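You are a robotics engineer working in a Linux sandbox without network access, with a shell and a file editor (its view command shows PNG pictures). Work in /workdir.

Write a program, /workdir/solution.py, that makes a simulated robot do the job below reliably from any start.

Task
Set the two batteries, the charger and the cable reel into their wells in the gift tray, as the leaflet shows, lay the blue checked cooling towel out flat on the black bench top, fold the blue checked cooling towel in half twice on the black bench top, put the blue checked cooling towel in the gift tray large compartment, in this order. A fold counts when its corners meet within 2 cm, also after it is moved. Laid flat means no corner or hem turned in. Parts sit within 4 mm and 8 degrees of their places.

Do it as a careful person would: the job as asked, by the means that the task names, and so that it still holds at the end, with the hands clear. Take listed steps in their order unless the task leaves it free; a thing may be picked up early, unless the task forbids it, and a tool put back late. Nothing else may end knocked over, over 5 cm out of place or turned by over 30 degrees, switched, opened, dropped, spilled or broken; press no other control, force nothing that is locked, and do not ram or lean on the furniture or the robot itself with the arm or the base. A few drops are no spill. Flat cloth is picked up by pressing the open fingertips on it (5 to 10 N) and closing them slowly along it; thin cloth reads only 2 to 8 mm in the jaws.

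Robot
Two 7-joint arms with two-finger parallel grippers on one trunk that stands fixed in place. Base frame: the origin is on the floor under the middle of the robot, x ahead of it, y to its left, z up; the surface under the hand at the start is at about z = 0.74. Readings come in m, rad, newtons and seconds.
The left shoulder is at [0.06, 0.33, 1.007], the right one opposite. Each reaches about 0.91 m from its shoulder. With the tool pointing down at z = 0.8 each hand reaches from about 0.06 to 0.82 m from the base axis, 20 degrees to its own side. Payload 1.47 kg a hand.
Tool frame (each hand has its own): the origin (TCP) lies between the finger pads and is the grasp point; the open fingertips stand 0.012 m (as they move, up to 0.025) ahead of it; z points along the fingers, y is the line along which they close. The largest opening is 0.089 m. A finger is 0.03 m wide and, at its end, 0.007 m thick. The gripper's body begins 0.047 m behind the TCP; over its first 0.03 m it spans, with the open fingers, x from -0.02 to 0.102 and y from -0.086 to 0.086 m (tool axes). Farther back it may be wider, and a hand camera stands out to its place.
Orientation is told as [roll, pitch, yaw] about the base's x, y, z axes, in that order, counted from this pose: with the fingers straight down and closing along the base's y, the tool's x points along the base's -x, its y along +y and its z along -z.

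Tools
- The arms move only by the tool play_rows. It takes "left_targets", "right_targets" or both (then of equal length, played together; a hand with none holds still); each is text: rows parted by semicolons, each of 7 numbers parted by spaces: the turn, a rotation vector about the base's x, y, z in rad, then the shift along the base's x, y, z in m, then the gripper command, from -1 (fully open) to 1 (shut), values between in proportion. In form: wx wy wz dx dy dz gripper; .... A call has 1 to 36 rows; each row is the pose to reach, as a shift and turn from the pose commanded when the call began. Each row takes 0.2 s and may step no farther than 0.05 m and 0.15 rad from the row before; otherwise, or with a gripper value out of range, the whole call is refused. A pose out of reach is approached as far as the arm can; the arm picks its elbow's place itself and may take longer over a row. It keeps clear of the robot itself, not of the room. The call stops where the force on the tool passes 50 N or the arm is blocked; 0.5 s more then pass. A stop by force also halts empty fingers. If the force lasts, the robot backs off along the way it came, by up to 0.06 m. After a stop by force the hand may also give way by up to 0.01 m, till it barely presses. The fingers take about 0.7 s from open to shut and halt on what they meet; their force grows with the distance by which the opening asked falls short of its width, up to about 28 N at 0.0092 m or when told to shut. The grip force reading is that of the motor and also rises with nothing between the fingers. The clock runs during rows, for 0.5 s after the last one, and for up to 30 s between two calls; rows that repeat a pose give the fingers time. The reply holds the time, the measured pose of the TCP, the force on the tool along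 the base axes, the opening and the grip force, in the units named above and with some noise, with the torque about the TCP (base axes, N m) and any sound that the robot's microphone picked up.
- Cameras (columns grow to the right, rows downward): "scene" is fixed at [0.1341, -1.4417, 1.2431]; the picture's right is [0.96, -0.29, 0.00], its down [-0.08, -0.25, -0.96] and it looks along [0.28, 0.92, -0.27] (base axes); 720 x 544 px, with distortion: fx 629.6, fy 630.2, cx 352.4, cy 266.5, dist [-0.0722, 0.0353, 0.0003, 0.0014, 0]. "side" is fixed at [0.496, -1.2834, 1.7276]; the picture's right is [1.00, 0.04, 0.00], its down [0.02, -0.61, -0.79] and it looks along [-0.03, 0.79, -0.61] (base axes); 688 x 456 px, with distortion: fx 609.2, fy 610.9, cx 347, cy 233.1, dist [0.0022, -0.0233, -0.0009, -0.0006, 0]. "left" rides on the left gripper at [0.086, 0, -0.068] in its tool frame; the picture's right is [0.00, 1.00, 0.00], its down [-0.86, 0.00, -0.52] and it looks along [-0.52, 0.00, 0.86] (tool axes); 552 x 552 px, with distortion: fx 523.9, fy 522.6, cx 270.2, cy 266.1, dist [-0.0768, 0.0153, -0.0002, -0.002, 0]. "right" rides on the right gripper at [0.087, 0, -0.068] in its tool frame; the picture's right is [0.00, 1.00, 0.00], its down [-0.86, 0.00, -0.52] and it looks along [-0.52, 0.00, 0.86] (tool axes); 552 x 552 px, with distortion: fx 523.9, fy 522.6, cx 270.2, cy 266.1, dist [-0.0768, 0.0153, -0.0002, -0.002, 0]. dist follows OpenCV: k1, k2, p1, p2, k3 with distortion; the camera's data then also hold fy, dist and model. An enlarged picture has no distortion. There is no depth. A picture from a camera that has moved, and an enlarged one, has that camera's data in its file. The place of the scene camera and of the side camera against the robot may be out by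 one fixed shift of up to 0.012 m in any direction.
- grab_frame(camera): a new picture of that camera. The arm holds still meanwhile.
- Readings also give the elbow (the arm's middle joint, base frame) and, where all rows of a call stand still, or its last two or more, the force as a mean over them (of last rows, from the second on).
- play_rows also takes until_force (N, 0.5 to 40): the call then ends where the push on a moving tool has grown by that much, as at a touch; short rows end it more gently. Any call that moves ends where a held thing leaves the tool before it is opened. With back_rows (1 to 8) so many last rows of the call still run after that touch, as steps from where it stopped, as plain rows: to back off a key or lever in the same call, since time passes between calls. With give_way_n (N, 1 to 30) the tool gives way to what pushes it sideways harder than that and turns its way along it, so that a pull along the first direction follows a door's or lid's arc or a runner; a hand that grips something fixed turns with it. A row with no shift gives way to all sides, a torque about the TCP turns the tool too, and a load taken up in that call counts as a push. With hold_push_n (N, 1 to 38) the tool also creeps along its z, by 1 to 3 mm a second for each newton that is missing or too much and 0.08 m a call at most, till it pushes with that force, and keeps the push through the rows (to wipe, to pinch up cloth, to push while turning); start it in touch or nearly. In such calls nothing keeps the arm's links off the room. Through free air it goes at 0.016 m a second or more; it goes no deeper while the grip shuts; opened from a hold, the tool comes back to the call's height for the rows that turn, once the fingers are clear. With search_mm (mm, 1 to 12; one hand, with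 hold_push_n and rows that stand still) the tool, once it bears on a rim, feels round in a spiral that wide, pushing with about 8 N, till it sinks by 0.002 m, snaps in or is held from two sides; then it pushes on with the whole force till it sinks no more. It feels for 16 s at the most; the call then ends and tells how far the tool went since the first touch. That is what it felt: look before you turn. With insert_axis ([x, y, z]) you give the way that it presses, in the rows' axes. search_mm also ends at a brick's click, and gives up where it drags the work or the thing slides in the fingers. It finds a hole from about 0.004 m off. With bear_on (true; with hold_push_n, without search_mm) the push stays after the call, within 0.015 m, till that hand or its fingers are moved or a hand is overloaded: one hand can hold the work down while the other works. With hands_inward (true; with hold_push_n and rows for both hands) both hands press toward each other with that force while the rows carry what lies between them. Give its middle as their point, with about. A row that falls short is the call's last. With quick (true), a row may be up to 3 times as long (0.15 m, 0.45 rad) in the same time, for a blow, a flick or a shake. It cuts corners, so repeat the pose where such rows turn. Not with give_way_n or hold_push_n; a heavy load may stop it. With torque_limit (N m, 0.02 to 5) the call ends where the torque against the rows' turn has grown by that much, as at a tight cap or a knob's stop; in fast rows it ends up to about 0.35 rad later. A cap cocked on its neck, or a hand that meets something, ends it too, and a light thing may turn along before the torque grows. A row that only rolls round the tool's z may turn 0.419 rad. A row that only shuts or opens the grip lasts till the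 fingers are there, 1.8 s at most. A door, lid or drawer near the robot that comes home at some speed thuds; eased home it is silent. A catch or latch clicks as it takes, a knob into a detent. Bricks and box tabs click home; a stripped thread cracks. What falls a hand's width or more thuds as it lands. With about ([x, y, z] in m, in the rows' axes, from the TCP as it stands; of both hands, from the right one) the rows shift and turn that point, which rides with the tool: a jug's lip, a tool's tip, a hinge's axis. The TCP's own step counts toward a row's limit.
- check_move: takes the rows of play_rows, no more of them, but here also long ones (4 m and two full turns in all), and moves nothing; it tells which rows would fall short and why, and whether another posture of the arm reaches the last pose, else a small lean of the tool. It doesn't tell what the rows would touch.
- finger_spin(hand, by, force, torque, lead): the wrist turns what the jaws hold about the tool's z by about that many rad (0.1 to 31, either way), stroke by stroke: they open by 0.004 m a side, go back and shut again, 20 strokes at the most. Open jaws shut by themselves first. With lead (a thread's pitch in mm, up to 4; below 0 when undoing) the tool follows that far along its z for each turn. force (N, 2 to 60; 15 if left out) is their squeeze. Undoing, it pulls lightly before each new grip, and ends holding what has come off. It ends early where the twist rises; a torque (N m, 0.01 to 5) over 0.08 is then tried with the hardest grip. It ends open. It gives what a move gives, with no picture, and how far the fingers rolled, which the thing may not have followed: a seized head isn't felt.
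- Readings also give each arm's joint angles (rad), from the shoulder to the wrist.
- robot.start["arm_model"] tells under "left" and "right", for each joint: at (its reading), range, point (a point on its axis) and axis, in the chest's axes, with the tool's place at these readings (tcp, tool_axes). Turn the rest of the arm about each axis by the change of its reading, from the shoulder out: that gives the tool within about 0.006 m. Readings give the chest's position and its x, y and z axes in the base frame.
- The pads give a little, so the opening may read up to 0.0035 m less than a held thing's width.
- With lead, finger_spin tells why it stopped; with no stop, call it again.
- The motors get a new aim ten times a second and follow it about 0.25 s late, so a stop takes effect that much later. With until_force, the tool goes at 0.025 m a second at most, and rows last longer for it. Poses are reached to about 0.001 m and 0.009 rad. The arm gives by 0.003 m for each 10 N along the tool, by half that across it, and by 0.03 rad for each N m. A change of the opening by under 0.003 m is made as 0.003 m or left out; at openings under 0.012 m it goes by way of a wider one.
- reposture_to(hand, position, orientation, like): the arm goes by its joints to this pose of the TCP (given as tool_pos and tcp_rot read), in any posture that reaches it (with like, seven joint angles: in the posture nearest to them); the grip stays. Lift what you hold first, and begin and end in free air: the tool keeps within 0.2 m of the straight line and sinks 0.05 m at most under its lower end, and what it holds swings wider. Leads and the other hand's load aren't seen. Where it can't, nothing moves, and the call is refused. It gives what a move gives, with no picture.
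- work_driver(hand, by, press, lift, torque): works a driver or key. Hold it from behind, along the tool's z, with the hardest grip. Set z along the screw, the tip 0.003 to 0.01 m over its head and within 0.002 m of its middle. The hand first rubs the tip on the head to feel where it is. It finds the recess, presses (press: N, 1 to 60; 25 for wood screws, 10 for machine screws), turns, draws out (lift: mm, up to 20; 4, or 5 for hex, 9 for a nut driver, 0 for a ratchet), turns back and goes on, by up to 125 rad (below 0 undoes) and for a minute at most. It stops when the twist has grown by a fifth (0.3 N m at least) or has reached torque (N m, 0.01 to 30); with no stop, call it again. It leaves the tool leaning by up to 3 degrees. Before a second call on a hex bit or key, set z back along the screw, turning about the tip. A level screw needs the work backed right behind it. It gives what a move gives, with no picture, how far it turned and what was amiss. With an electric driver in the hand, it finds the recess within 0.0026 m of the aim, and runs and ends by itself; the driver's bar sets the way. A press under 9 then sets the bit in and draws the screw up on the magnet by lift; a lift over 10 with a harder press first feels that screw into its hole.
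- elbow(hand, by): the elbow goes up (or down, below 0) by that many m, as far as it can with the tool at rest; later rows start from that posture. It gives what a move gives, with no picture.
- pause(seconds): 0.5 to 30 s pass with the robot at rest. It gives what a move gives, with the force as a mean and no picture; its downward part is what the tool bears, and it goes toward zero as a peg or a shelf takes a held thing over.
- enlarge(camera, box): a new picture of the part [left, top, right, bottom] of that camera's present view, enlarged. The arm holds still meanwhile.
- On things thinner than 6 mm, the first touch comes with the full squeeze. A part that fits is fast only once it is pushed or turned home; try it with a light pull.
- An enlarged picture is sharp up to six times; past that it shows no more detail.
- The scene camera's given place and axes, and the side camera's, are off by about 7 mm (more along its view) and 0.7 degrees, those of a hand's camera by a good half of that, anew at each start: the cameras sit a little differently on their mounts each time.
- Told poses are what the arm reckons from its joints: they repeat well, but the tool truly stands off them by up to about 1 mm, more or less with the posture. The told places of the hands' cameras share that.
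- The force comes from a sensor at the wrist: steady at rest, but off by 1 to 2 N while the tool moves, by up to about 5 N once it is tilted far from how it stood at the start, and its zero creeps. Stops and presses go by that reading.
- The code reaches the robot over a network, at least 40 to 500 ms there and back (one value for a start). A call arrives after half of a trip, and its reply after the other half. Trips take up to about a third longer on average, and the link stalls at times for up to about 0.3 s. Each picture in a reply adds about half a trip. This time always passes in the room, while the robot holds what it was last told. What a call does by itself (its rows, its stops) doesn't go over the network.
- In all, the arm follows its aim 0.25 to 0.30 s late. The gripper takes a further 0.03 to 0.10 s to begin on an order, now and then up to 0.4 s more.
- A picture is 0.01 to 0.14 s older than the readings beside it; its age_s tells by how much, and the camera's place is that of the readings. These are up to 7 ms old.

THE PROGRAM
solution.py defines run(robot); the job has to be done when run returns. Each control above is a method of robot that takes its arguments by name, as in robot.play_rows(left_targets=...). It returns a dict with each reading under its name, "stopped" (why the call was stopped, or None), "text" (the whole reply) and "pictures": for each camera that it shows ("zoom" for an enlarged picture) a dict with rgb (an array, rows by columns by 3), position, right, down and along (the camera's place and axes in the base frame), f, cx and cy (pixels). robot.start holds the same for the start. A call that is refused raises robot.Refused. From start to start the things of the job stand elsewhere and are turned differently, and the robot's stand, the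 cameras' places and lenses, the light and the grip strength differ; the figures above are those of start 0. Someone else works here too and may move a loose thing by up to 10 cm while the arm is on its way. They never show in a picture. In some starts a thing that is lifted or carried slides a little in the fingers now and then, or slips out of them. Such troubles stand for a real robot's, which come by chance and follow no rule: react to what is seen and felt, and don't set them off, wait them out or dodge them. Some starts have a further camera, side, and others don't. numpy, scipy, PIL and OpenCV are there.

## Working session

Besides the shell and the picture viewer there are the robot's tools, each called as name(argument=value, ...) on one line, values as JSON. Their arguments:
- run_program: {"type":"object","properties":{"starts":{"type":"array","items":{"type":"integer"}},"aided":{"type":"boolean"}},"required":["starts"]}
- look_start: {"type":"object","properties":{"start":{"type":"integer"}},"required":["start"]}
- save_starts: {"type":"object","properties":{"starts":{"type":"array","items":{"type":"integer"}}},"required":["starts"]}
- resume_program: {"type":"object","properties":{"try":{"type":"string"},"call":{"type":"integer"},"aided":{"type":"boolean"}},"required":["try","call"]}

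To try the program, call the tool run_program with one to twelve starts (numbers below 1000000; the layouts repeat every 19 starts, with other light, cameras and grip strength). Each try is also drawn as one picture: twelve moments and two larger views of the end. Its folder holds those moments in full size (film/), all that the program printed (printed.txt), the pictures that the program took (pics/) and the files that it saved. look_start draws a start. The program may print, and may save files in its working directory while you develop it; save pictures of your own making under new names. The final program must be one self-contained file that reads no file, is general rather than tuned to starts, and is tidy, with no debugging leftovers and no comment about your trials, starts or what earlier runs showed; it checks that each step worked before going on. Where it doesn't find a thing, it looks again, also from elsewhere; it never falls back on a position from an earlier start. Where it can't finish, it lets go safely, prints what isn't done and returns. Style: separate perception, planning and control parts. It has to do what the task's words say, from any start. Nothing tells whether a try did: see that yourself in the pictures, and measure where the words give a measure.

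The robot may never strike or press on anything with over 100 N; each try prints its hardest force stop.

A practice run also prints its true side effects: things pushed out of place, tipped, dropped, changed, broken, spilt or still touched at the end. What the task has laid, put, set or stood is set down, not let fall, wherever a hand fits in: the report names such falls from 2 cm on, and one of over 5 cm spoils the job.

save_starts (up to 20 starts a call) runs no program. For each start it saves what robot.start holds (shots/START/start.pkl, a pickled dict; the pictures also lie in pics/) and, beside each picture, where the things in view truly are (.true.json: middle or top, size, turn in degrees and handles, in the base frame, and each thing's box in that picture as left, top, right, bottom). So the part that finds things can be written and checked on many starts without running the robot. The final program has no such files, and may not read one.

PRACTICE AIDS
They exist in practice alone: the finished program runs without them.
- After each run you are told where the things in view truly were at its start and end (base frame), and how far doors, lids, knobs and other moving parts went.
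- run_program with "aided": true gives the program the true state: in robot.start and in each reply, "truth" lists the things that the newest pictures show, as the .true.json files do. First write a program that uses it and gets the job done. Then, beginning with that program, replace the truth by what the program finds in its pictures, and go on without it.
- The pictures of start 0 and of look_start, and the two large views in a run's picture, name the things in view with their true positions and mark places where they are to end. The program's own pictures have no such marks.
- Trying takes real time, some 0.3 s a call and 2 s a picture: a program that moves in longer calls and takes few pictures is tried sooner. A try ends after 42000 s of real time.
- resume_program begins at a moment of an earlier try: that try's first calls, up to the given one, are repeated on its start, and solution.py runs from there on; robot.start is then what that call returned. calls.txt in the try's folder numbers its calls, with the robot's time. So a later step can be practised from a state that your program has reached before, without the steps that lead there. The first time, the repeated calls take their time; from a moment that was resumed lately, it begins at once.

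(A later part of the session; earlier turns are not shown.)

View /workdir/v/a.jpg

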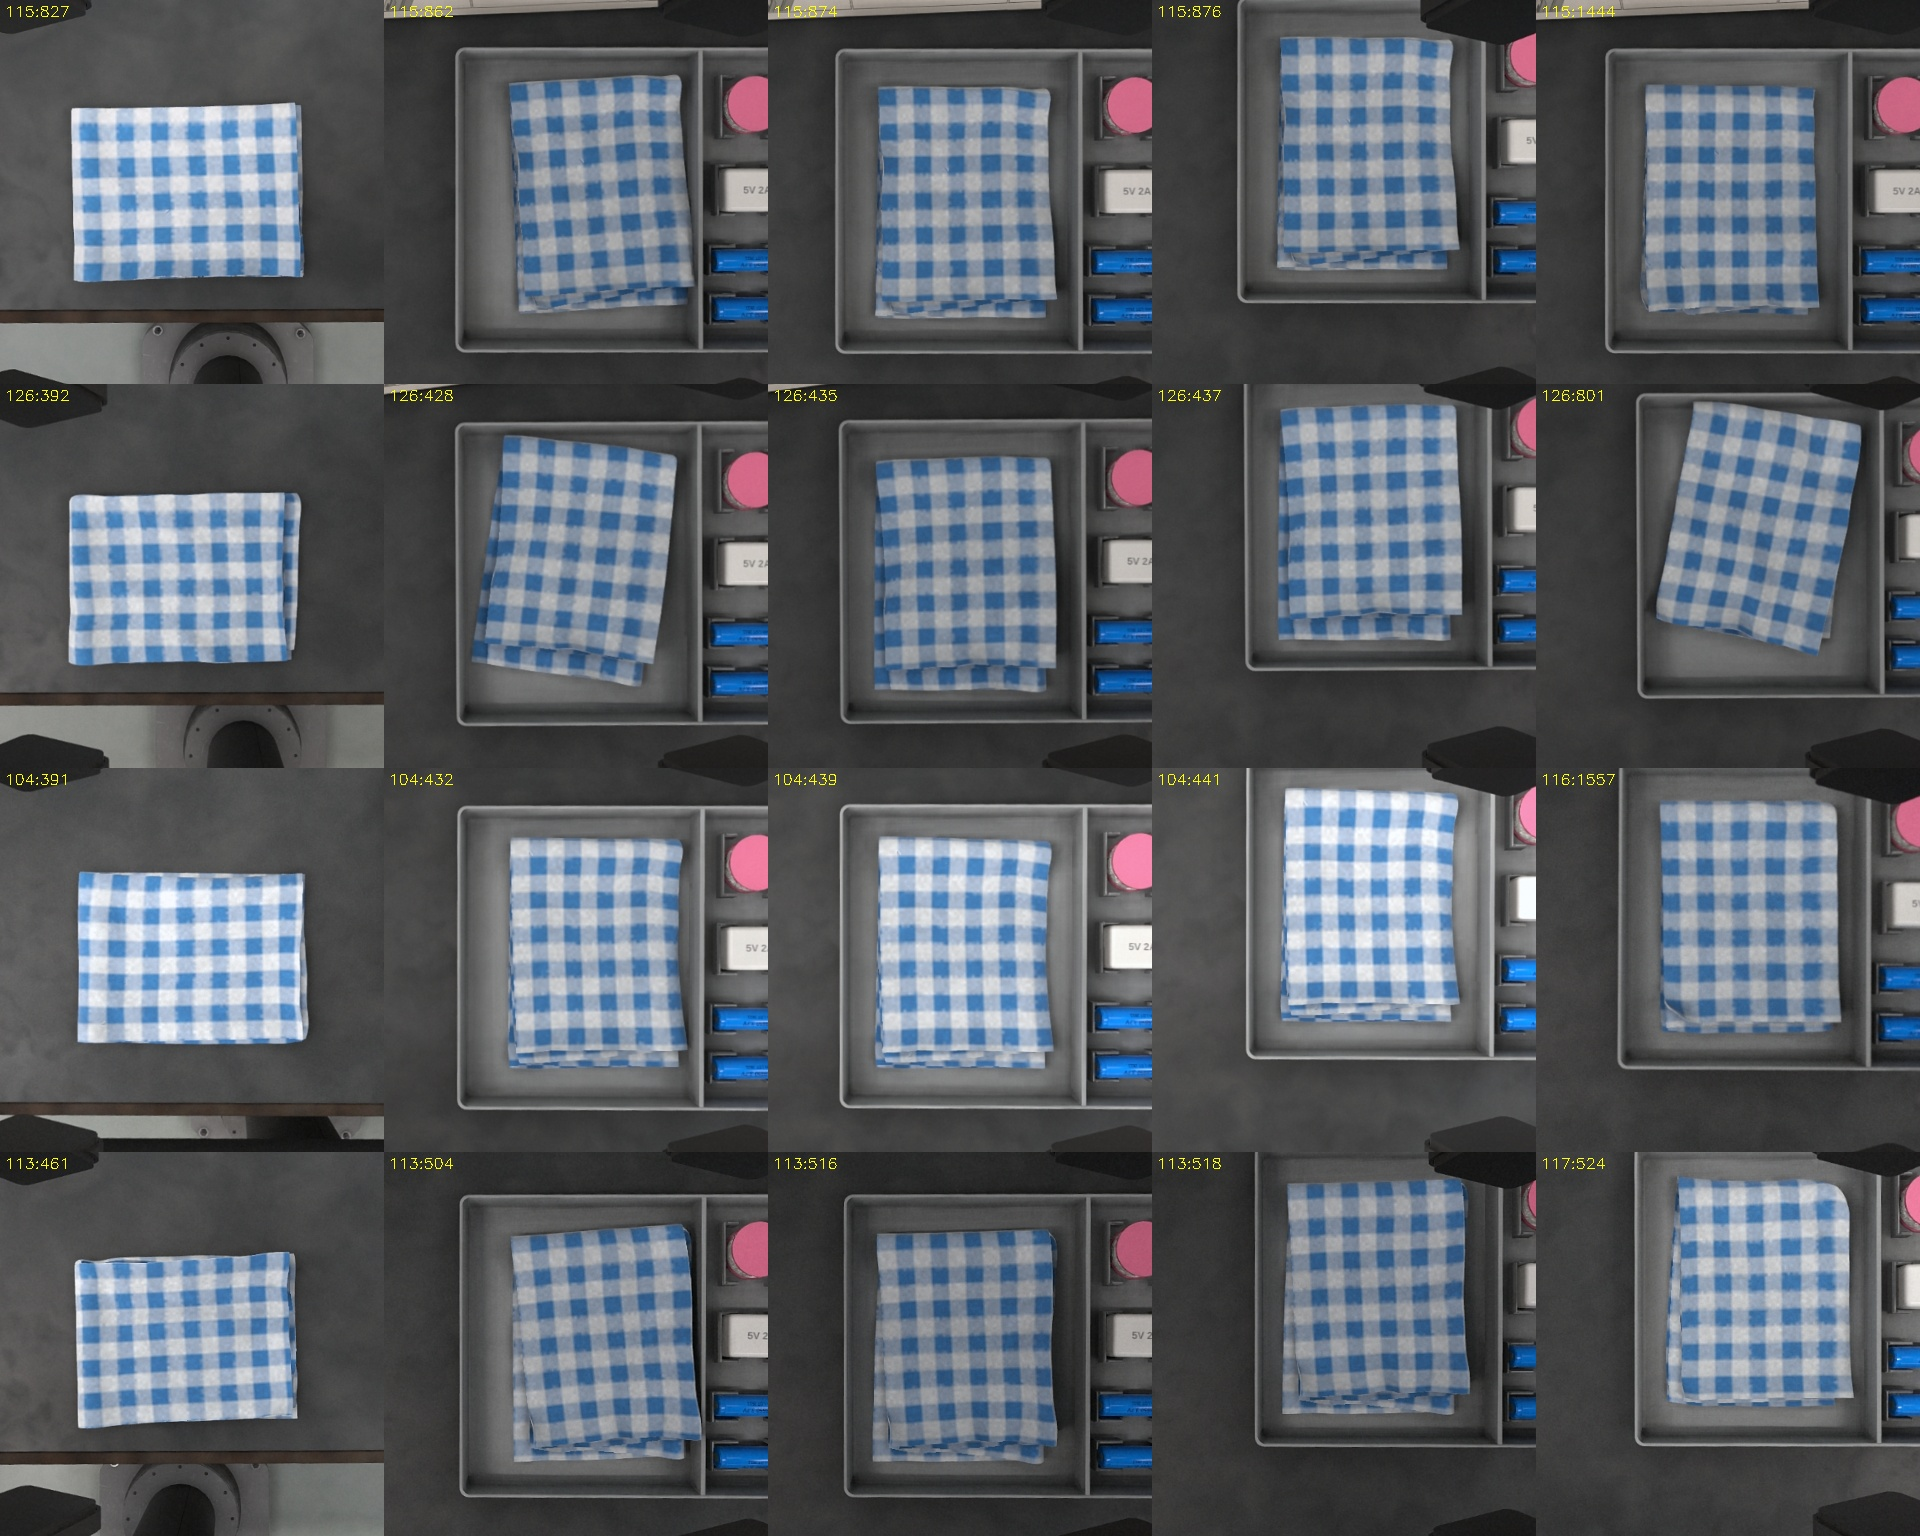

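```bash
cd /workdir/dev; python3 u.py 5 384 .14 099s122:453,479,489,498 099s126:383 098s105:455,483,492,502 099s126:392 099s116:957,982,992,1001 099s115:1401 099s115:1121,1146,1156,1165,1183 099s116:1475,1500,1509 098s104:1364 098s110:830
```

```text
(no output)
```

View /workdir/v/a.jpg

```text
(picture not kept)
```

```bash
cd /workdir/runs; for d in 09[4-7]_start*; do awk -v d=${d/_start/s} '/== fold_across/{f=1; s=""; n=0} f&&/touch/{t=$2"/"$3"/"$5} f&&/^pinched/{s=s" T"t" P"$2} f&&/^lifted|stage.*lifted/{s=s" L"$NF} f&&/^left behind/{s=s" LB"$3} f&&/^slipped/{s=s" SLIP"} f&&/^survey/{n++; if(n==1){q=$2; a=$5}; if(n==2){x=$0; sub(/.*\)\) */,"",x); b=x}} f&&/^align/{m=$0} f&&(/^feel|== lap|== fold_l|fold_twice|^END/){print d, s, "| snap",q,a,"|",b, "|", substr($0,1,4); f=0; b=""}' $d/log.txt; done | sed -E 's/\.000//g; s/(\.[0-9])[0-9]{2}/\1/g' | cut -c1-220
```

```text
094s50  T(2/0.9/-9.9) P9.1 | snap 58 0.2 | -8,4,11 15,-4,11 -2,1,6 -5,0,0 SPREAD 24 | feel
094s51  T(2/0.8/8.1) P3.7 | snap 56 0.2 | -1,4,3 -2,-4,0 1,5,9 3,-3,10 SPREAD 13 | feel
094s54  T(2/1.1/-6.4) P3.9 | snap 65 0.2 | -7,12,4 -1,0,10 3,-4,3 5,-8,0 SPREAD 24 | feel
094s55  T(2/0.6/-1.7) P6.8 | snap 75 0.2 | -4,6,12 2,-4,11 -1,2,3 3,-5,0 SPREAD 18 | feel
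094s56  T(2/0.7/-18.8) P8.8 T(0/3.4/-3.4) P2 | snap 58 0.3 | 23:0,-5,0 z6 01:56,-149,4 z3 | == l
094s56  T(2/0.6/-13.6) P3.6 | snap 77 0.2 | 4,-4,9 -2,4,13 0,-3,0 -1,3,10 SPREAD 15 | feel
094s57  T(2/0.7/0.6) P6.8 | snap 77 0.2 | -8,-1,0 10,-3,0 0,4,10 -1,1,10 SPREAD 18 | feel
094s58  T(2/1.0/-9.9) P7.2 | snap 58 0.2 | -2,4,7 3,0,6 -3,0,6 2,-3,0 SPREAD 11 | feel
094s60  T(2/0.9/1.2) P6.8 | snap 48 0.2 | -1,-2,3 5,-6,3 -1,7,6 -4,0,7 SPREAD 14 | feel
094s61  T(2/1.6/-17.7) P4.7 | snap 69 0.2 | 2,-2,0 -3,8,2 2,-7,4 0,1,11 SPREAD 15 | feel
095s67  T2/0.9/9.1 P6.4 | snap 56 0.2 | 3,3,10 4,-3,9 -2,2,4 -4,-2,5 SPREAD 10 | feel
095s68  T2/0.9/3.4 P3.7 | snap 62 0.2 | 2,4,5 0,-3,0 -6,4,9 3,-4,13 SPREAD 13 | feel
095s69  T2/0.9/-1.8 P3.6 | snap 59 0.2 | -1,-2,11 8,-5,3 -6,3,6 0,2,3 SPREAD 16 | feel
095s70  T2/1.0/8.2 P5.1 | snap 69 0.2 | -1,0,0 -2,0,1 2,-1,7 2,2,14 SPREAD 14 | feel
095s71  T2/1.1/2.6 P4.4 LB58 T2.3/1.1/-1.5 P3.7 | snap 60 0.2 | 3,-1,0 0,12,1 6,-14,5 -10,4,12 SPREAD 27 | feel
095s73  T2/1.0/-1.0 P6.4 | snap 75 0.2 | 3,0,5 0,6,15 -2,-3,2 0,-1,4 SPREAD 16 | feel
095s74  T2/1.0/9.9 P4 | snap 59 0.2 | -6,6,4 1,-6,2 -2,5,16 6,-5,15 SPREAD 20 | feel
095s75  T2/1.3/-7.7 P4.4 | snap 48 0.2 | -5,0,1 0,-3,0 0,5,10 6,-1,8 SPREAD 13 | feel
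095s76  T2/0.3/3.8 P3.2 | snap 52 0.2 | 6,-8,0 2,-5,5 11,-10,3 -19,23,9 SPREAD 45 | == l
095s77  T2/1.8/-12.7 P10.4 | snap 63 0.2 | -2,-3,3 -8,-1,0 -2,4,6 13,0,7 SPREAD 22 | feel
095s78  T2/0.9/-12.7 P4.1 | snap 48 0.2 | -9,8,2 2,-2,6 -2,4,7 8,-9,10 SPREAD 25 | feel
096s79  T2/0.8/-9.1 P6.7 L4.8 | snap 54 0.2 | 2,0,2 -1,-4,0 -3,5,7 2,0,7 SPREAD 12 | feel
096s80  T2/0.9/-9.4 P2.9 L2.6 | snap 57 0.2 |  | END 
096s81  T2/1.0/-6.5 P6.8 L6.8 | snap 62 0.2 | -2,6,12 2,1,8 1,-2,6 0,-4,5 SPREAD 12 | feel
096s82  T2/0.4/-1.7 P7.2 L5.3 | snap 59 0.2 | 3,1,5 0,-4,0 -3,2,10 -1,1,9 SPREAD 12 | feel
096s83  T2/0.7/0.9 P5.2 L5.2 | snap 58 0.2 | 5,-2,3 -2,-3,7 -4,5,12 2,1,9 SPREAD 15 | feel
096s84  T2/0.8/-7.9 P8.4 L5.5 | snap 93 0.2 | 7,-1,3 1,-3,7 -8,5,6 0,0,8 SPREAD 16 | feel
096s85  T2/0.2/6.4 P2.9 L2.5 | snap 54 0.3 |  | END 
096s87  T2/1.5/-4.6 P6.5 L6 | snap 53 0.2 | 0,-1,5 3,-6,0 -4,4,11 2,3,11 SPREAD 16 | feel
096s88  T2/1.1/-2.9 P6 L2.7 | snap 62 0.2 | -17,22,0 4,-7,8 5,-7,7 9,-10,7 SPREAD 42 | feel
096s89  T2/0.4/9.8 P4.7 L4.7 | snap 55 0.2 | 6,1,2 0,-2,0 -8,5,8 1,-3,1 SPREAD 16 | feel
096s90  T2/1.1/-9.4 P5.6 L4.8 | snap 73 0.2 | 4,-8,0 -2,-2,0 -3,4,7 1,6,14 SPREAD 20 | feel
097s100  T2/0.8/7.3 P3.2 L2.5 LB65 T2.3/1.0/2.3 P3.6 L3.6 LB66 T2.6/1.2/-3.5 P3.6 L3.6 | snap 68 0.2 | -7,6,15 6,-3,7 -2,3,6 3,-6,0 SPREAD 21 | feel
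097s100  T2/1.3/8.0 P8.7 L8 | snap 111 0.2 | -3,3,14 -2,10,22 -1,-7,3 5,-6,3 SPREAD 26 | < fo
097s100  T2/0.3/10.4 P7.2 L7.2 | snap 142 0.2 | -2,3,12 1,5,17 -1,-6,3 2,-3,4 SPREAD 18 | feel
097s101  T2/0.8/-10.8 P10 L9.6 | snap 66 0.2 | 2,-11,0 4,-6,8 -1,2,7 -6,16,20 SPREAD 35 | feel
097s101  T2/1.0/1.2 P6.8 L6.4 | snap 152 0.2 | -1,-6,0 3,-3,9 4,0,8 -6,9,14 SPREAD 21 | feel
097s91  T2/1.2/0.4 P9.6 L9.1 | snap 53 0.2 | -3,5,6 4,-1,2 -3,-1,1 1,-2,0 SPREAD 10 | feel
097s91  T2/0.6/-0.8 P10.1 L10.1 | snap 86 0.2 | -3,6,6 2,1,3 2,-2,2 -1,-4,0 SPREAD 12 | feel
097s92  T2/1.1/0.8 P4 L4 | snap 73 0.2 | -2,2,7 8,-8,0 -3,4,1 -2,1,0 SPREAD 16 | feel
097s92  T2/1.4/3.6 P6.5 L6.1 | snap 99 0.2 | -4,6,5 2,0,3 0,1,2 1,-5,0 SPREAD 13 | feel
097s92  T2/1.3/-2.1 P4.3 L4 | snap 141 0.2 | -1,-2,0 1,-1,2 2,1,10 -2,3,18 SPREAD 19 | feel
097s93  T2/0.7/6.9 P7.1 L4.4 | snap 69 0.2 | -5,0,1 -1,-4,0 1,3,13 5,1,13 SPREAD 15 | feel
097s93  T2/0.6/3.7 P6.9 L5.3 | snap 89 0.2 | 2,-3,2 -3,-5,0 -4,7,14 5,3,11 SPREAD 18 | feel
097s94  T2/0.7/-10.9 P3.1 L3.1 LB87 T2.3/1.2/-1.0 P4.7 L4.4 | snap 89 0.2 | 0,-6,0 0,-2,1 5,-1,7 -5,10,15 SPREAD 22 | feel
097s94  T2/0.9/-4.5 P7.3 L6.5 | snap 132 0.2 |  | < fo
097s95  T2/0.7/9.5 P4.3 L4.3 | snap 54 0.2 | -2,-5,0 -2,1,5 4,1,5 0,3,15 SPREAD 17 | feel
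097s95  T2/0.6/7.7 P7.1 L4.8 | snap 88 0.2 | 6,-1,6 2,6,11 -6,-5,0 -2,-1,6 SPREAD 16 | feel
097s95  T2/0.7/-9.2 P6.9 L6.4 | snap 134 0.2 | -3,-4,5 -4,1,3 -1,1,12 7,1,11 SPREAD 13 | feel
097s96  T2/1.2/-3.9 P6.8 L6.8 | snap 55 0.2 | 6,-4,4 1,-3,4 -6,4,6 -1,4,5 SPREAD 14 | feel
097s96  T2/1.2/-18.4 P7.2 L5.2 | snap 102 0.2 | -3,1,4 -1,-5,5 -2,6,13 7,-1,9 SPREAD 14 | feel
097s97  T2/1.0/-5.9 P7.6 L4.8 | snap 67 0.2 | -5,5,8 2,-1,9 2,2,4 0,-4,0 SPREAD 13 | feel
097s97  T2/1.0/-16.1 P2.7 L2.7 LB93 T2.3/1.3/-13.3 P4 L4 LB94 T2.6/1.1/-19.9 P11.1 L10.7 LB95 T2.9/1.3/-12.5 P12.8 L12.4 LB96 | snap 97 0.4 |  | < fo
097s97  T2/1.1/-21.2 P6.3 L6.3 | snap 143 0.2 | 0,2,0 0,-2,0 1,1,4 -1,-1,5 SPREAD 6 | feel
097s98  T2/1.3/-2.9 P3.2 L3.2 LB46 T2.3/1.3/6.3 P11.9 L11.9 | snap 48 0.3 |  | < fo
097s99  T2/1.0/0.0 P5.6 L3.2 LB46 T2.3/0.9/7.3 P4.8 L4.4 | snap 48 0.2 | -9,2,3 -1,-4,6 4,3,10 6,0,10 SPREAD 16 | feel
097s99  T2/0.6/10.8 P6.8 L4.4 | snap 83 0.2 | 6,-2,8 -3,9,13 -3,-8,0 -1,0,2 SPREAD 21 | feel
```

```bash
cd /workdir/dev; sed -n '1,/def check_waves/p' b_cloth.py; cat t8.py t11.py t18.py raw.py env.py mkr.py
```

```text
# ---------------------------------------------------------------- perception: the towel

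TOWEL_LONG, TOWEL_SHORT = 0.395, 0.295
FLAT, HALF, QUARTER = (TOWEL_SHORT, TOWEL_LONG), (0.148, TOWEL_LONG), (0.149, 0.2)  # depth and width on the bench
CHECK = 0.03
CLOTH_Z = BENCH_Z + 0.001


def find_bench_edge(view):
    """How far ahead the bench begins, as told by the brown strip along its edge. None if that is not seen."""
    ahead = np.arange(0.12, 0.6, 0.002)
    x, y = np.meshgrid(ahead, view.on_level(view.middle, BENCH_Z)[0, 1] + np.linspace(-0.1, 0.1, 51), indexing="ij")
    points = np.dstack([x, y, np.full(x.shape, BENCH_Z)])
    red, _, blue = np.moveaxis(view.sample(points), -1, 0)
    brown = ndimage.uniform_filter1d(np.median((red - blue) / (red + blue + 10), axis=1), 3)
    ridge = (brown - np.maximum(np.roll(brown, 6), np.roll(brown, -6))) * (view.shows(points, 15).mean(axis=1) > 0.7)
    return ahead[ridge.argmax()] if ridge.max() > 0.05 else None


@dataclass(eq=False)
class Corner:
    """A corner of the towel's outline. `blunt` is how much of its tip is missing (m)."""
    p: np.ndarray
    inward: np.ndarray
    blunt: float = 0.0
    score: float = 0.0

    @property
    def edges(self):
        """The directions in which its two edges leave it, counter-clockwise."""
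        return np.array([heading(angle_of(self.inward) + turn) for turn in (-math.pi / 4, math.pi / 4)])

    def gap_to(self, other):
        return np.linalg.norm(self.p - other.p)


@dataclass
class Shape:
    """The four-sided figure that an outline follows, counter-clockwise from its near right corner.

    `ragged` is how far the outline strays from its sides, away from the corners."""
    corners: list
    ragged: float

    @property
    def points(self):
        return np.array([corner.p for corner in self.corners])

    @property
    def middle(self):
        return self.points.mean(axis=0)

    @property
    def sides(self):
        return np.linalg.norm(np.roll(self.points, -1, axis=0) - self.points, axis=1)

    def middle_of(self, side):
        """The middle of a side, facing inward."""
        index = ("right", "far", "left", "near").index(side)
        a, b = self.points[index], self.points[(index + 1) % 4]
        return Corner((a + b) / 2, left_of(unit(b - a)))

    def is_like(self, size, slack=0.012):
        """Whether it is a neat rectangle of this depth and width."""
        return np.abs(self.sides - size * 2).max() < slack and self.ragged < 0.8 * slack


def fit_line(points):
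    """A point on the best line through some points, its direction from first to last, and the scatter."""
    middle = points.mean(axis=0)
    _, spread, axes = np.linalg.svd(points - middle, full_matrices=False)
    return middle, axes[0] * np.sign(axes[0] @ (points[-1] - points[0])), spread[1] / math.sqrt(len(points))


def crossing(a, along_a, b, along_b):
    return a + along_a * ((b - a) @ left_of(along_b)) / (along_a @ left_of(along_b))


class Sheet:
    """The towel as one picture shows it, mapped onto a level plane. `allowed` tells where it may lie."""
    SPACING = 0.002

    def __init__(self, view, allowed, z=CLOTH_Z):
        self.view, self.z = view, z
        middle = view.on_level(view.middle, z)[0]
        self.cell = max(np.linalg.norm(at_height(middle, z) - view.centre) / 480, 0.0005)
        self.origin = middle - 340 * self.cell
        grid = self.origin + self.cell * np.stack(np.meshgrid(np.arange(680), np.arange(680)), axis=-1)
        grid = np.dstack([grid, np.full(grid.shape[:2], z)])
        self.rgb = cv2.GaussianBlur(view.sample(grid), (0, 0), 0.8)
        self.known = view.shows(grid) & allowed(grid)
        self.blueness = (self.rgb[..., 2] - self.rgb[..., 0]) / (self.rgb[..., 2] + self.rgb[..., 0] + 20)
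        self.mask = self._segment()
        self.area = self.mask.sum() * self.cell ** 2
        self.outline, self.sure = self._trace()

    def _segment(self):
        blue = self.known & (self.blueness > 0.17) & (self.rgb[..., 2] > 50)
        if blue.sum() < 100:
            return np.zeros_like(blue)
        light = self.rgb[..., 2]
        size = round(0.07 / self.cell) | 1
        near = cv2.dilate(blue.astype(np.uint8), np.ones((size, size))) > 0
        ground = self._ground_light(self.known & ~near)
        level = ground + 0.4 * (np.median(light[blue]) - ground)
        mask = self.known & near & ((light > level) | (self.blueness > 0.12) & (light > (level + ground) / 2))
        labels, count = ndimage.label(cv2.morphologyEx(mask.astype(np.uint8), cv2.MORPH_OPEN, np.ones((3, 3))))
        if not count:
            return np.zeros_like(blue)
        return ndimage.binary_fill_holes(labels == 1 + np.argmax(ndimage.sum(blue, labels, range(1, count + 1))))

    def _ground_light(self, bare):
        """How light the bench is at each place, glare included, as told by the bare stretches around it."""
        light = self.rgb[..., 2]
        usual = np.median(light[bare]) if bare.any() else 40.0
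        total, weight = (ndimage.uniform_filter(image, round(0.11 / self.cell)) for image in (light * bare, 1.0 * bare))
        return np.clip((total + 0.01 * usual) / (weight + 0.01), usual, usual + 60)

    def _trace(self):
        """The outline, counter-clockwise at even spacing, and where it is not just the end of the view."""
        contours, _ = cv2.findContours(self.mask.astype(np.uint8), cv2.RETR_EXTERNAL, cv2.CHAIN_APPROX_NONE)
        if self.area < 4e-4:
            return np.zeros((0, 2)), np.zeros(0, bool)
        cells = max(contours, key=len).reshape(-1, 2)[::-1]
        points = self.origin + self.cell * ndimage.gaussian_filter1d(cells.astype(float), 1.0, axis=0, mode="wrap")
        run = np.concatenate([[0], np.cumsum(np.linalg.norm(np.diff(points, axis=0), axis=1))])
        at = np.arange(0, run[-1], self.SPACING)
        outline = np.column_stack([np.interp(at, run, points[:, k]) for k in (0, 1)])
        return outline, self.value(cv2.erode(self.known.astype(np.uint8), np.ones((7, 7))), outline) > 0

    def lies_as(self, other):
        return np.linalg.norm(self.outline.mean(axis=0) - other.outline.mean(axis=0)) < 0.003

    def value(self, image, points):
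        cells = np.clip(np.round((np.asarray(points) - self.origin) / self.cell).astype(int), 0, len(image) - 1)
        return image[cells[..., 1], cells[..., 0]]

    def check_waves(self, p, first, second, size=CHECK):
from env import *
import re
ims=[];lab=[]
for a in sys.argv[3:]:
    run,nums=a.split(':'); r,s=run.split('s')
    d='/workdir/runs/%s_start%s'%(r,s)
    st=glob.glob(d+'/state.pkl')
    for n in nums.split(','):
        f=glob.glob(d+'/snap_%03d_*.pkl'%int(n))[0]
        p=load(f); v=View(p,p.get('mount',np.zeros(6)))
        allow=lambda g:g[...,0]>.2
        if 'area' in p:
            A=WorkArea(p['area'][0],Tray(*p['area'][1:])); allow=lambda g:A.shows_bench(v,g)
        sh=Sheet(v,allow)
        ims.append(draw(sh,tw(p))); lab.append('%s:%s A%.2f'%(run,n,sh.area/TOWEL_LONG/TOWEL_SHORT))
mont('/workdir/v/a.jpg',ims,int(sys.argv[1]),int(sys.argv[2]),labels=lab)
from env import *
ims=[];lab=[]
for a in sys.argv[3:]:
    run,nums=a.split(':'); r,s=run.split('s')
    for n in nums.split(','):
        n,*k=n.split('/')
        p=load(glob.glob('/workdir/runs/%s_start%s/snap_%03d_*.pkl'%(r,s,int(n)))[0]); v=View(p,p.get('mount',np.zeros(6)))
        cs=np.array(tw(p)['own_corners']); mid=v.on_level(v.middle,.741)[0]
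        for c in ([cs[int(j)] for j in k[0]] if k else [cs[np.argmin(np.linalg.norm(cs[:,:2]-mid,axis=1))]]):
            g=(np.arange(300)-149.5)*.0003; X,Y=np.meshgrid(c[0]-g,c[1]-g,indexing='ij')
            im=np.clip(v.sample(np.dstack([X,Y,X*0+.741]))[...,::-1]*1.1,0,255).astype(np.uint8).copy()
            q=v.on_level(v.pixels(c),.741)[0]; cv2.circle(im,(int(150-(q[1]-c[1])/.0003),int(150-(q[0]-c[0])/.0003)),3,(255,0,255),-1)
            ims.append(im); lab.append('%s:%s z%.0f'%(run,n,c[2]*1000-741))
mont('/workdir/v/a.jpg',ims,int(sys.argv[1]),int(sys.argv[2]),labels=lab)
from env import *
import re
def sheet_of(f,z=CLOTH_Z):
    p=load(f); v=View(p,p['mount']); e,c,y=p['area']; a=WorkArea(e,Tray(c,y))
    return Sheet(v,functools.partial(a.shows_bench,v),z),p
def phases(sh):
    P=sh.shape.points; out=[]
    for a,b in zip(P,np.roll(P,-1,0)):
        u=unit(b-a); L=np.linalg.norm(b-a)
        out.append(np.mean([sh.check_waves(a+u*s,u,left_of(u),.06)[1] for s in np.arange(.03,L-.09,.03)]))
    return np.array(out)
def find(sh,p,first,second,ph1,ph2,skip=.03):
    for _ in range(2):
        w=sh.check_waves(p+skip*(first+second),first,second,.06)*np.exp(-2j*math.pi*skip/CHECK)
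        d=-np.angle(w/np.array([ph1,ph2]))*CHECK/2/math.pi
        p=p+d[0]*first+d[1]*second
    return p,np.abs(w)
if __name__=='__main__':
  for d in sorted(glob.glob('/workdir/runs/%s/'%sys.argv[1])):
    L=[l for l in open(d+'log.txt') if l.startswith(('survey','released'))]
    for i,l in enumerate(L):
        if not l.startswith('released'): continue
        fs=[glob.glob(d+'snap_%03d_*.pkl'%int(L[k].split()[1]))[0] for k in (i-1,i+1,i+2)]
        flat,p0=sheet_of(fs[0]); ph=phases(flat); half,p1=sheet_of(fs[1],.7435)
        print(d.split('/')[-2],'phases mm',(-np.angle(ph)*30/2/math.pi).round(1),np.abs(ph).round(2))
        F=np.array(tw(p0)['own_corners']); C=np.array(tw(p1)['own_corners']); P=flat.shape.points
        idx=[np.argmin(np.linalg.norm(F[:,:2]-q,axis=1)) for q in P]
        ex=flat.shape.middle_of('near').inward; ey=left_of(ex)
        for nm,k,kk,s,way in (('R',0,1,0,ey),('L',3,2,2,-ey)):
            q,w=find(half,P[k],ex,way,ph[1],ph[s])
            r=lambda v:(v*1000).round().astype(int)
            print('  ',nm,'body-target',r(q-P[k]),'base-target',r(C[idx[k],:2]-P[k]),'tip-body',r(C[idx[kk],:2]-q),'outline-target',r(half.shape.points[k]-P[k]),w.round(2))
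        try:
            qu,p2=sheet_of(fs[2],.748); C=np.array(tw(p2)['own_corners'])
            q,w=find(qu,C[idx[0],:2],ex,ey,ph[3],ph[2])
            print('   fold2 body-B',r(q-C[idx[0],:2]),'tip-body',r(C[idx[3],:2]-q),'inner-body',r(C[idx[2],:2]-q),w.round(2))
        except Exception as e: print(e)
from ld import *
ims=[];lab=[]
for a in sys.argv[3:]:
    run,nums=a.split(':'); r,s=run.split('s')
    for n in nums.split(','):
        p=load(glob.glob('/workdir/runs/%s_start%s/snap_%03d_*.pkl'%(r,s,int(n)))[0])
        ims.append(marked(p)); lab.append('%s:%s'%(run,n))
mont('/workdir/v/a.jpg',ims,int(sys.argv[1]),int(sys.argv[2]),labels=lab)
import sys; sys.path.insert(0,'/workdir/dev')
from ld import *
import os,time
for _f in ('a_head','b_see','b_tray','b_cloth','c_plan','c_cloth'):
    if os.path.exists('/workdir/dev/%s.py'%_f): exec(compile(open('/workdir/dev/%s.py'%_f).read(),_f,'exec'))
np.set_printoptions(precision=4,suppress=True,linewidth=160)
def draw(sh, tw=None, half=None):
    im=np.clip(sh.rgb[...,::-1]*(0.5+0.5*sh.known[...,None]),0,255).astype(np.uint8).copy()
    px=lambda p: tuple(int(round(v)) for v in (np.asarray(p)[:2]-sh.origin)/sh.cell)
    for p,s in zip(sh.outline,sh.sure): cv2.circle(im,px(p),0,(0,255,0) if s else (0,0,255),1)
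    if tw:
        for c in tw['own_corners']: cv2.circle(im,px(c),3,(255,0,255),-1)
    for c in sh.corners:
        for d in (heading(angle_of(c.inward)+.785),heading(angle_of(c.inward)-.785)): cv2.line(im,px(c.p),px(c.p+d*.03),(0,160,255),2)
    if sh.shape: cv2.polylines(im,[np.array([px(p) for p in sh.shape.points])],True,(0,0,255),1)
    if len(sh.outline):
        m=(sh.outline.max(0)+sh.outline.min(0))/2; h=int((half or np.ptp(sh.outline,axis=0).max()/2+.03)/sh.cell); cx,cy=px(m)
        im=cv2.copyMakeBorder(im,h,h,h,h,0)[cy:cy+2*h,cx:cx+2*h]
    else: m=sh.origin+340*sh.cell; h=340
    im=cv2.resize(im.transpose(1,0,2)[::-1,::-1],(400,400),interpolation=cv2.INTER_AREA).copy()
    for c in sh.corners:
        q=200-(c.p-m)[::-1]/sh.cell/h*200; cv2.putText(im,'%.2f b%.0f'%(c.score,c.blunt*1000),(int(np.clip(q[0]-30,0,320)),int(np.clip(q[1]-8,30,390))),0,.45,(0,255,255),1)
    if sh.shape: cv2.putText(im,'%s r%.0f b%s'%((sh.shape.sides*1000).round().astype(int),sh.shape.ragged*1000,[round(c.blunt*1000) for c in sh.shape.corners]),(4,394),0,.45,(255,255,255),1)
    return im
def note(*a): print(*a)
def true_tray(p):
    t=[t for t in p['truth'] or [] if t['name']=='gift tray']
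    return t and Tray(np.array(t[0]['centre'][:2]),math.radians(t[0]['turn']+90) if 'turn' in t[0] else 0.)
"""python3 mkr.py x14.py 'PARAMS' run:call:flatsnap ... -> solution.py with the states embedded (keyed by clock)"""
import sys,glob,pickle,subprocess,numpy as np,os
cache=pickle.load(open('states.pkl','rb')) if os.path.exists('states.pkl') else {}
for a in sys.argv[3:]:
    from t18 import sheet_of
    run,call,snap=a.split(':'); r,s=run.split('s'); d='/workdir/runs/%s_start%s/'%(r,s)
    t=[float(l.split()[1]) for l in open(d+'calls.txt') if l.split()[0]==call][0]
    c,y,m,e=pickle.load(open(d+'state.pkl','rb'))
    ph=np.array(sheet_of(glob.glob(d+'snap_%03d_*.pkl'%int(snap))[0])[0].corner_phases()).tolist() if snap.isdigit() else [v for v in cache.values() if v[0]==snap][0][6]
    cache[t]=(run,c.tolist(),float(y),{k:v.tolist() for k,v in m.items()},float(e),int(call),ph)
pickle.dump(cache,open('states.pkl','wb'))
open('_st.py','w').write('STATES = %r\nP = dict(%s)\n'%(cache,sys.argv[2])+'''
def resume(robot):
    name, c, y, m, e, call, ph = STATES[min(STATES, key=lambda t: abs(t - robot.start['clock']))]
    b = resumed_bench(Counting(robot)); b.tray = Tray(np.array(c), y); b.eyes.mount = {k: np.array(v) for k, v in m.items()}
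    b.find_edge = lambda: e; _D.calls = call
    pickle.dump((b.tray.centre, b.tray.yaw, b.eyes.mount, e), open('state.pkl', 'wb'))
    c = ClothHandler(b); _D.area = c.area; note(name, P)
    f = Folder.__new__(Folder); f.cloth, f.arms, f.area, f.phases = c, c.arms, c.area, [np.array(v) for v in ph]
    return name, c, f
''')
subprocess.run(['./mk.sh','_st.py','xlib.py',sys.argv[1]])
```

```bash
cd /workdir; ls; ls dev | head -100; wc -l dev/*.py | tail -80 | grep -E "a_head|b_see|b_tray|b_cloth|c_plan|c_cloth|d_ctl|e_parts|e_cloth"; wc solution.py
```

```text
__pycache__
dev
pics
runs
shots
solution.py
start0
v
_st.py
a_head.py
b_cloth.py
b_see.py
b_tray.py
base0.py
c_cloth.py
c_ctl.py
c_plan.py
cz.py
d_ctl.py
dbg.py
dbg2.py
e1.py
e_cloth.py
e_parts.py
env.py
lay.py
ld.py
lg.sh
lint.py
mix.py
mk.sh
mkf.py
mkr.py
mock.py
mont.py
mounts.pkl
old
pl.sh
raw.py
states.pkl
sub.py
sum.sh
t1.py
t10.py
t11.py
t12.py
t13.py
t14.py
t15.py
t16.py
t17.py
t18.py
t19.py
t2.py
t20.py
t21.py
t22.py
t23.py
t24.py
t25.py
t26.py
t27.py
t28.py
t29.py
t3.py
t30.py
t31.py
t32.py
t33.py
t34.py
t35.py
t36.py
t37.py
t38.py
t39.py
t4.py
t5.py
t6.py
t7.py
t8.py
t9.py
u.py
u1.py
u2.py
u3.py
x1.py
x10.py
x11.py
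x12.py
x13.py
x14.py
x15.py
x16.py
x17.py
x18.py
x19.py
x2.py
x20.py
x21.py
x22.py
x23.py
x24.py
x3.py
x4.py
x5.py
x6.py
x7.py
x8.py
  2257  13010 112536 solution.py
```

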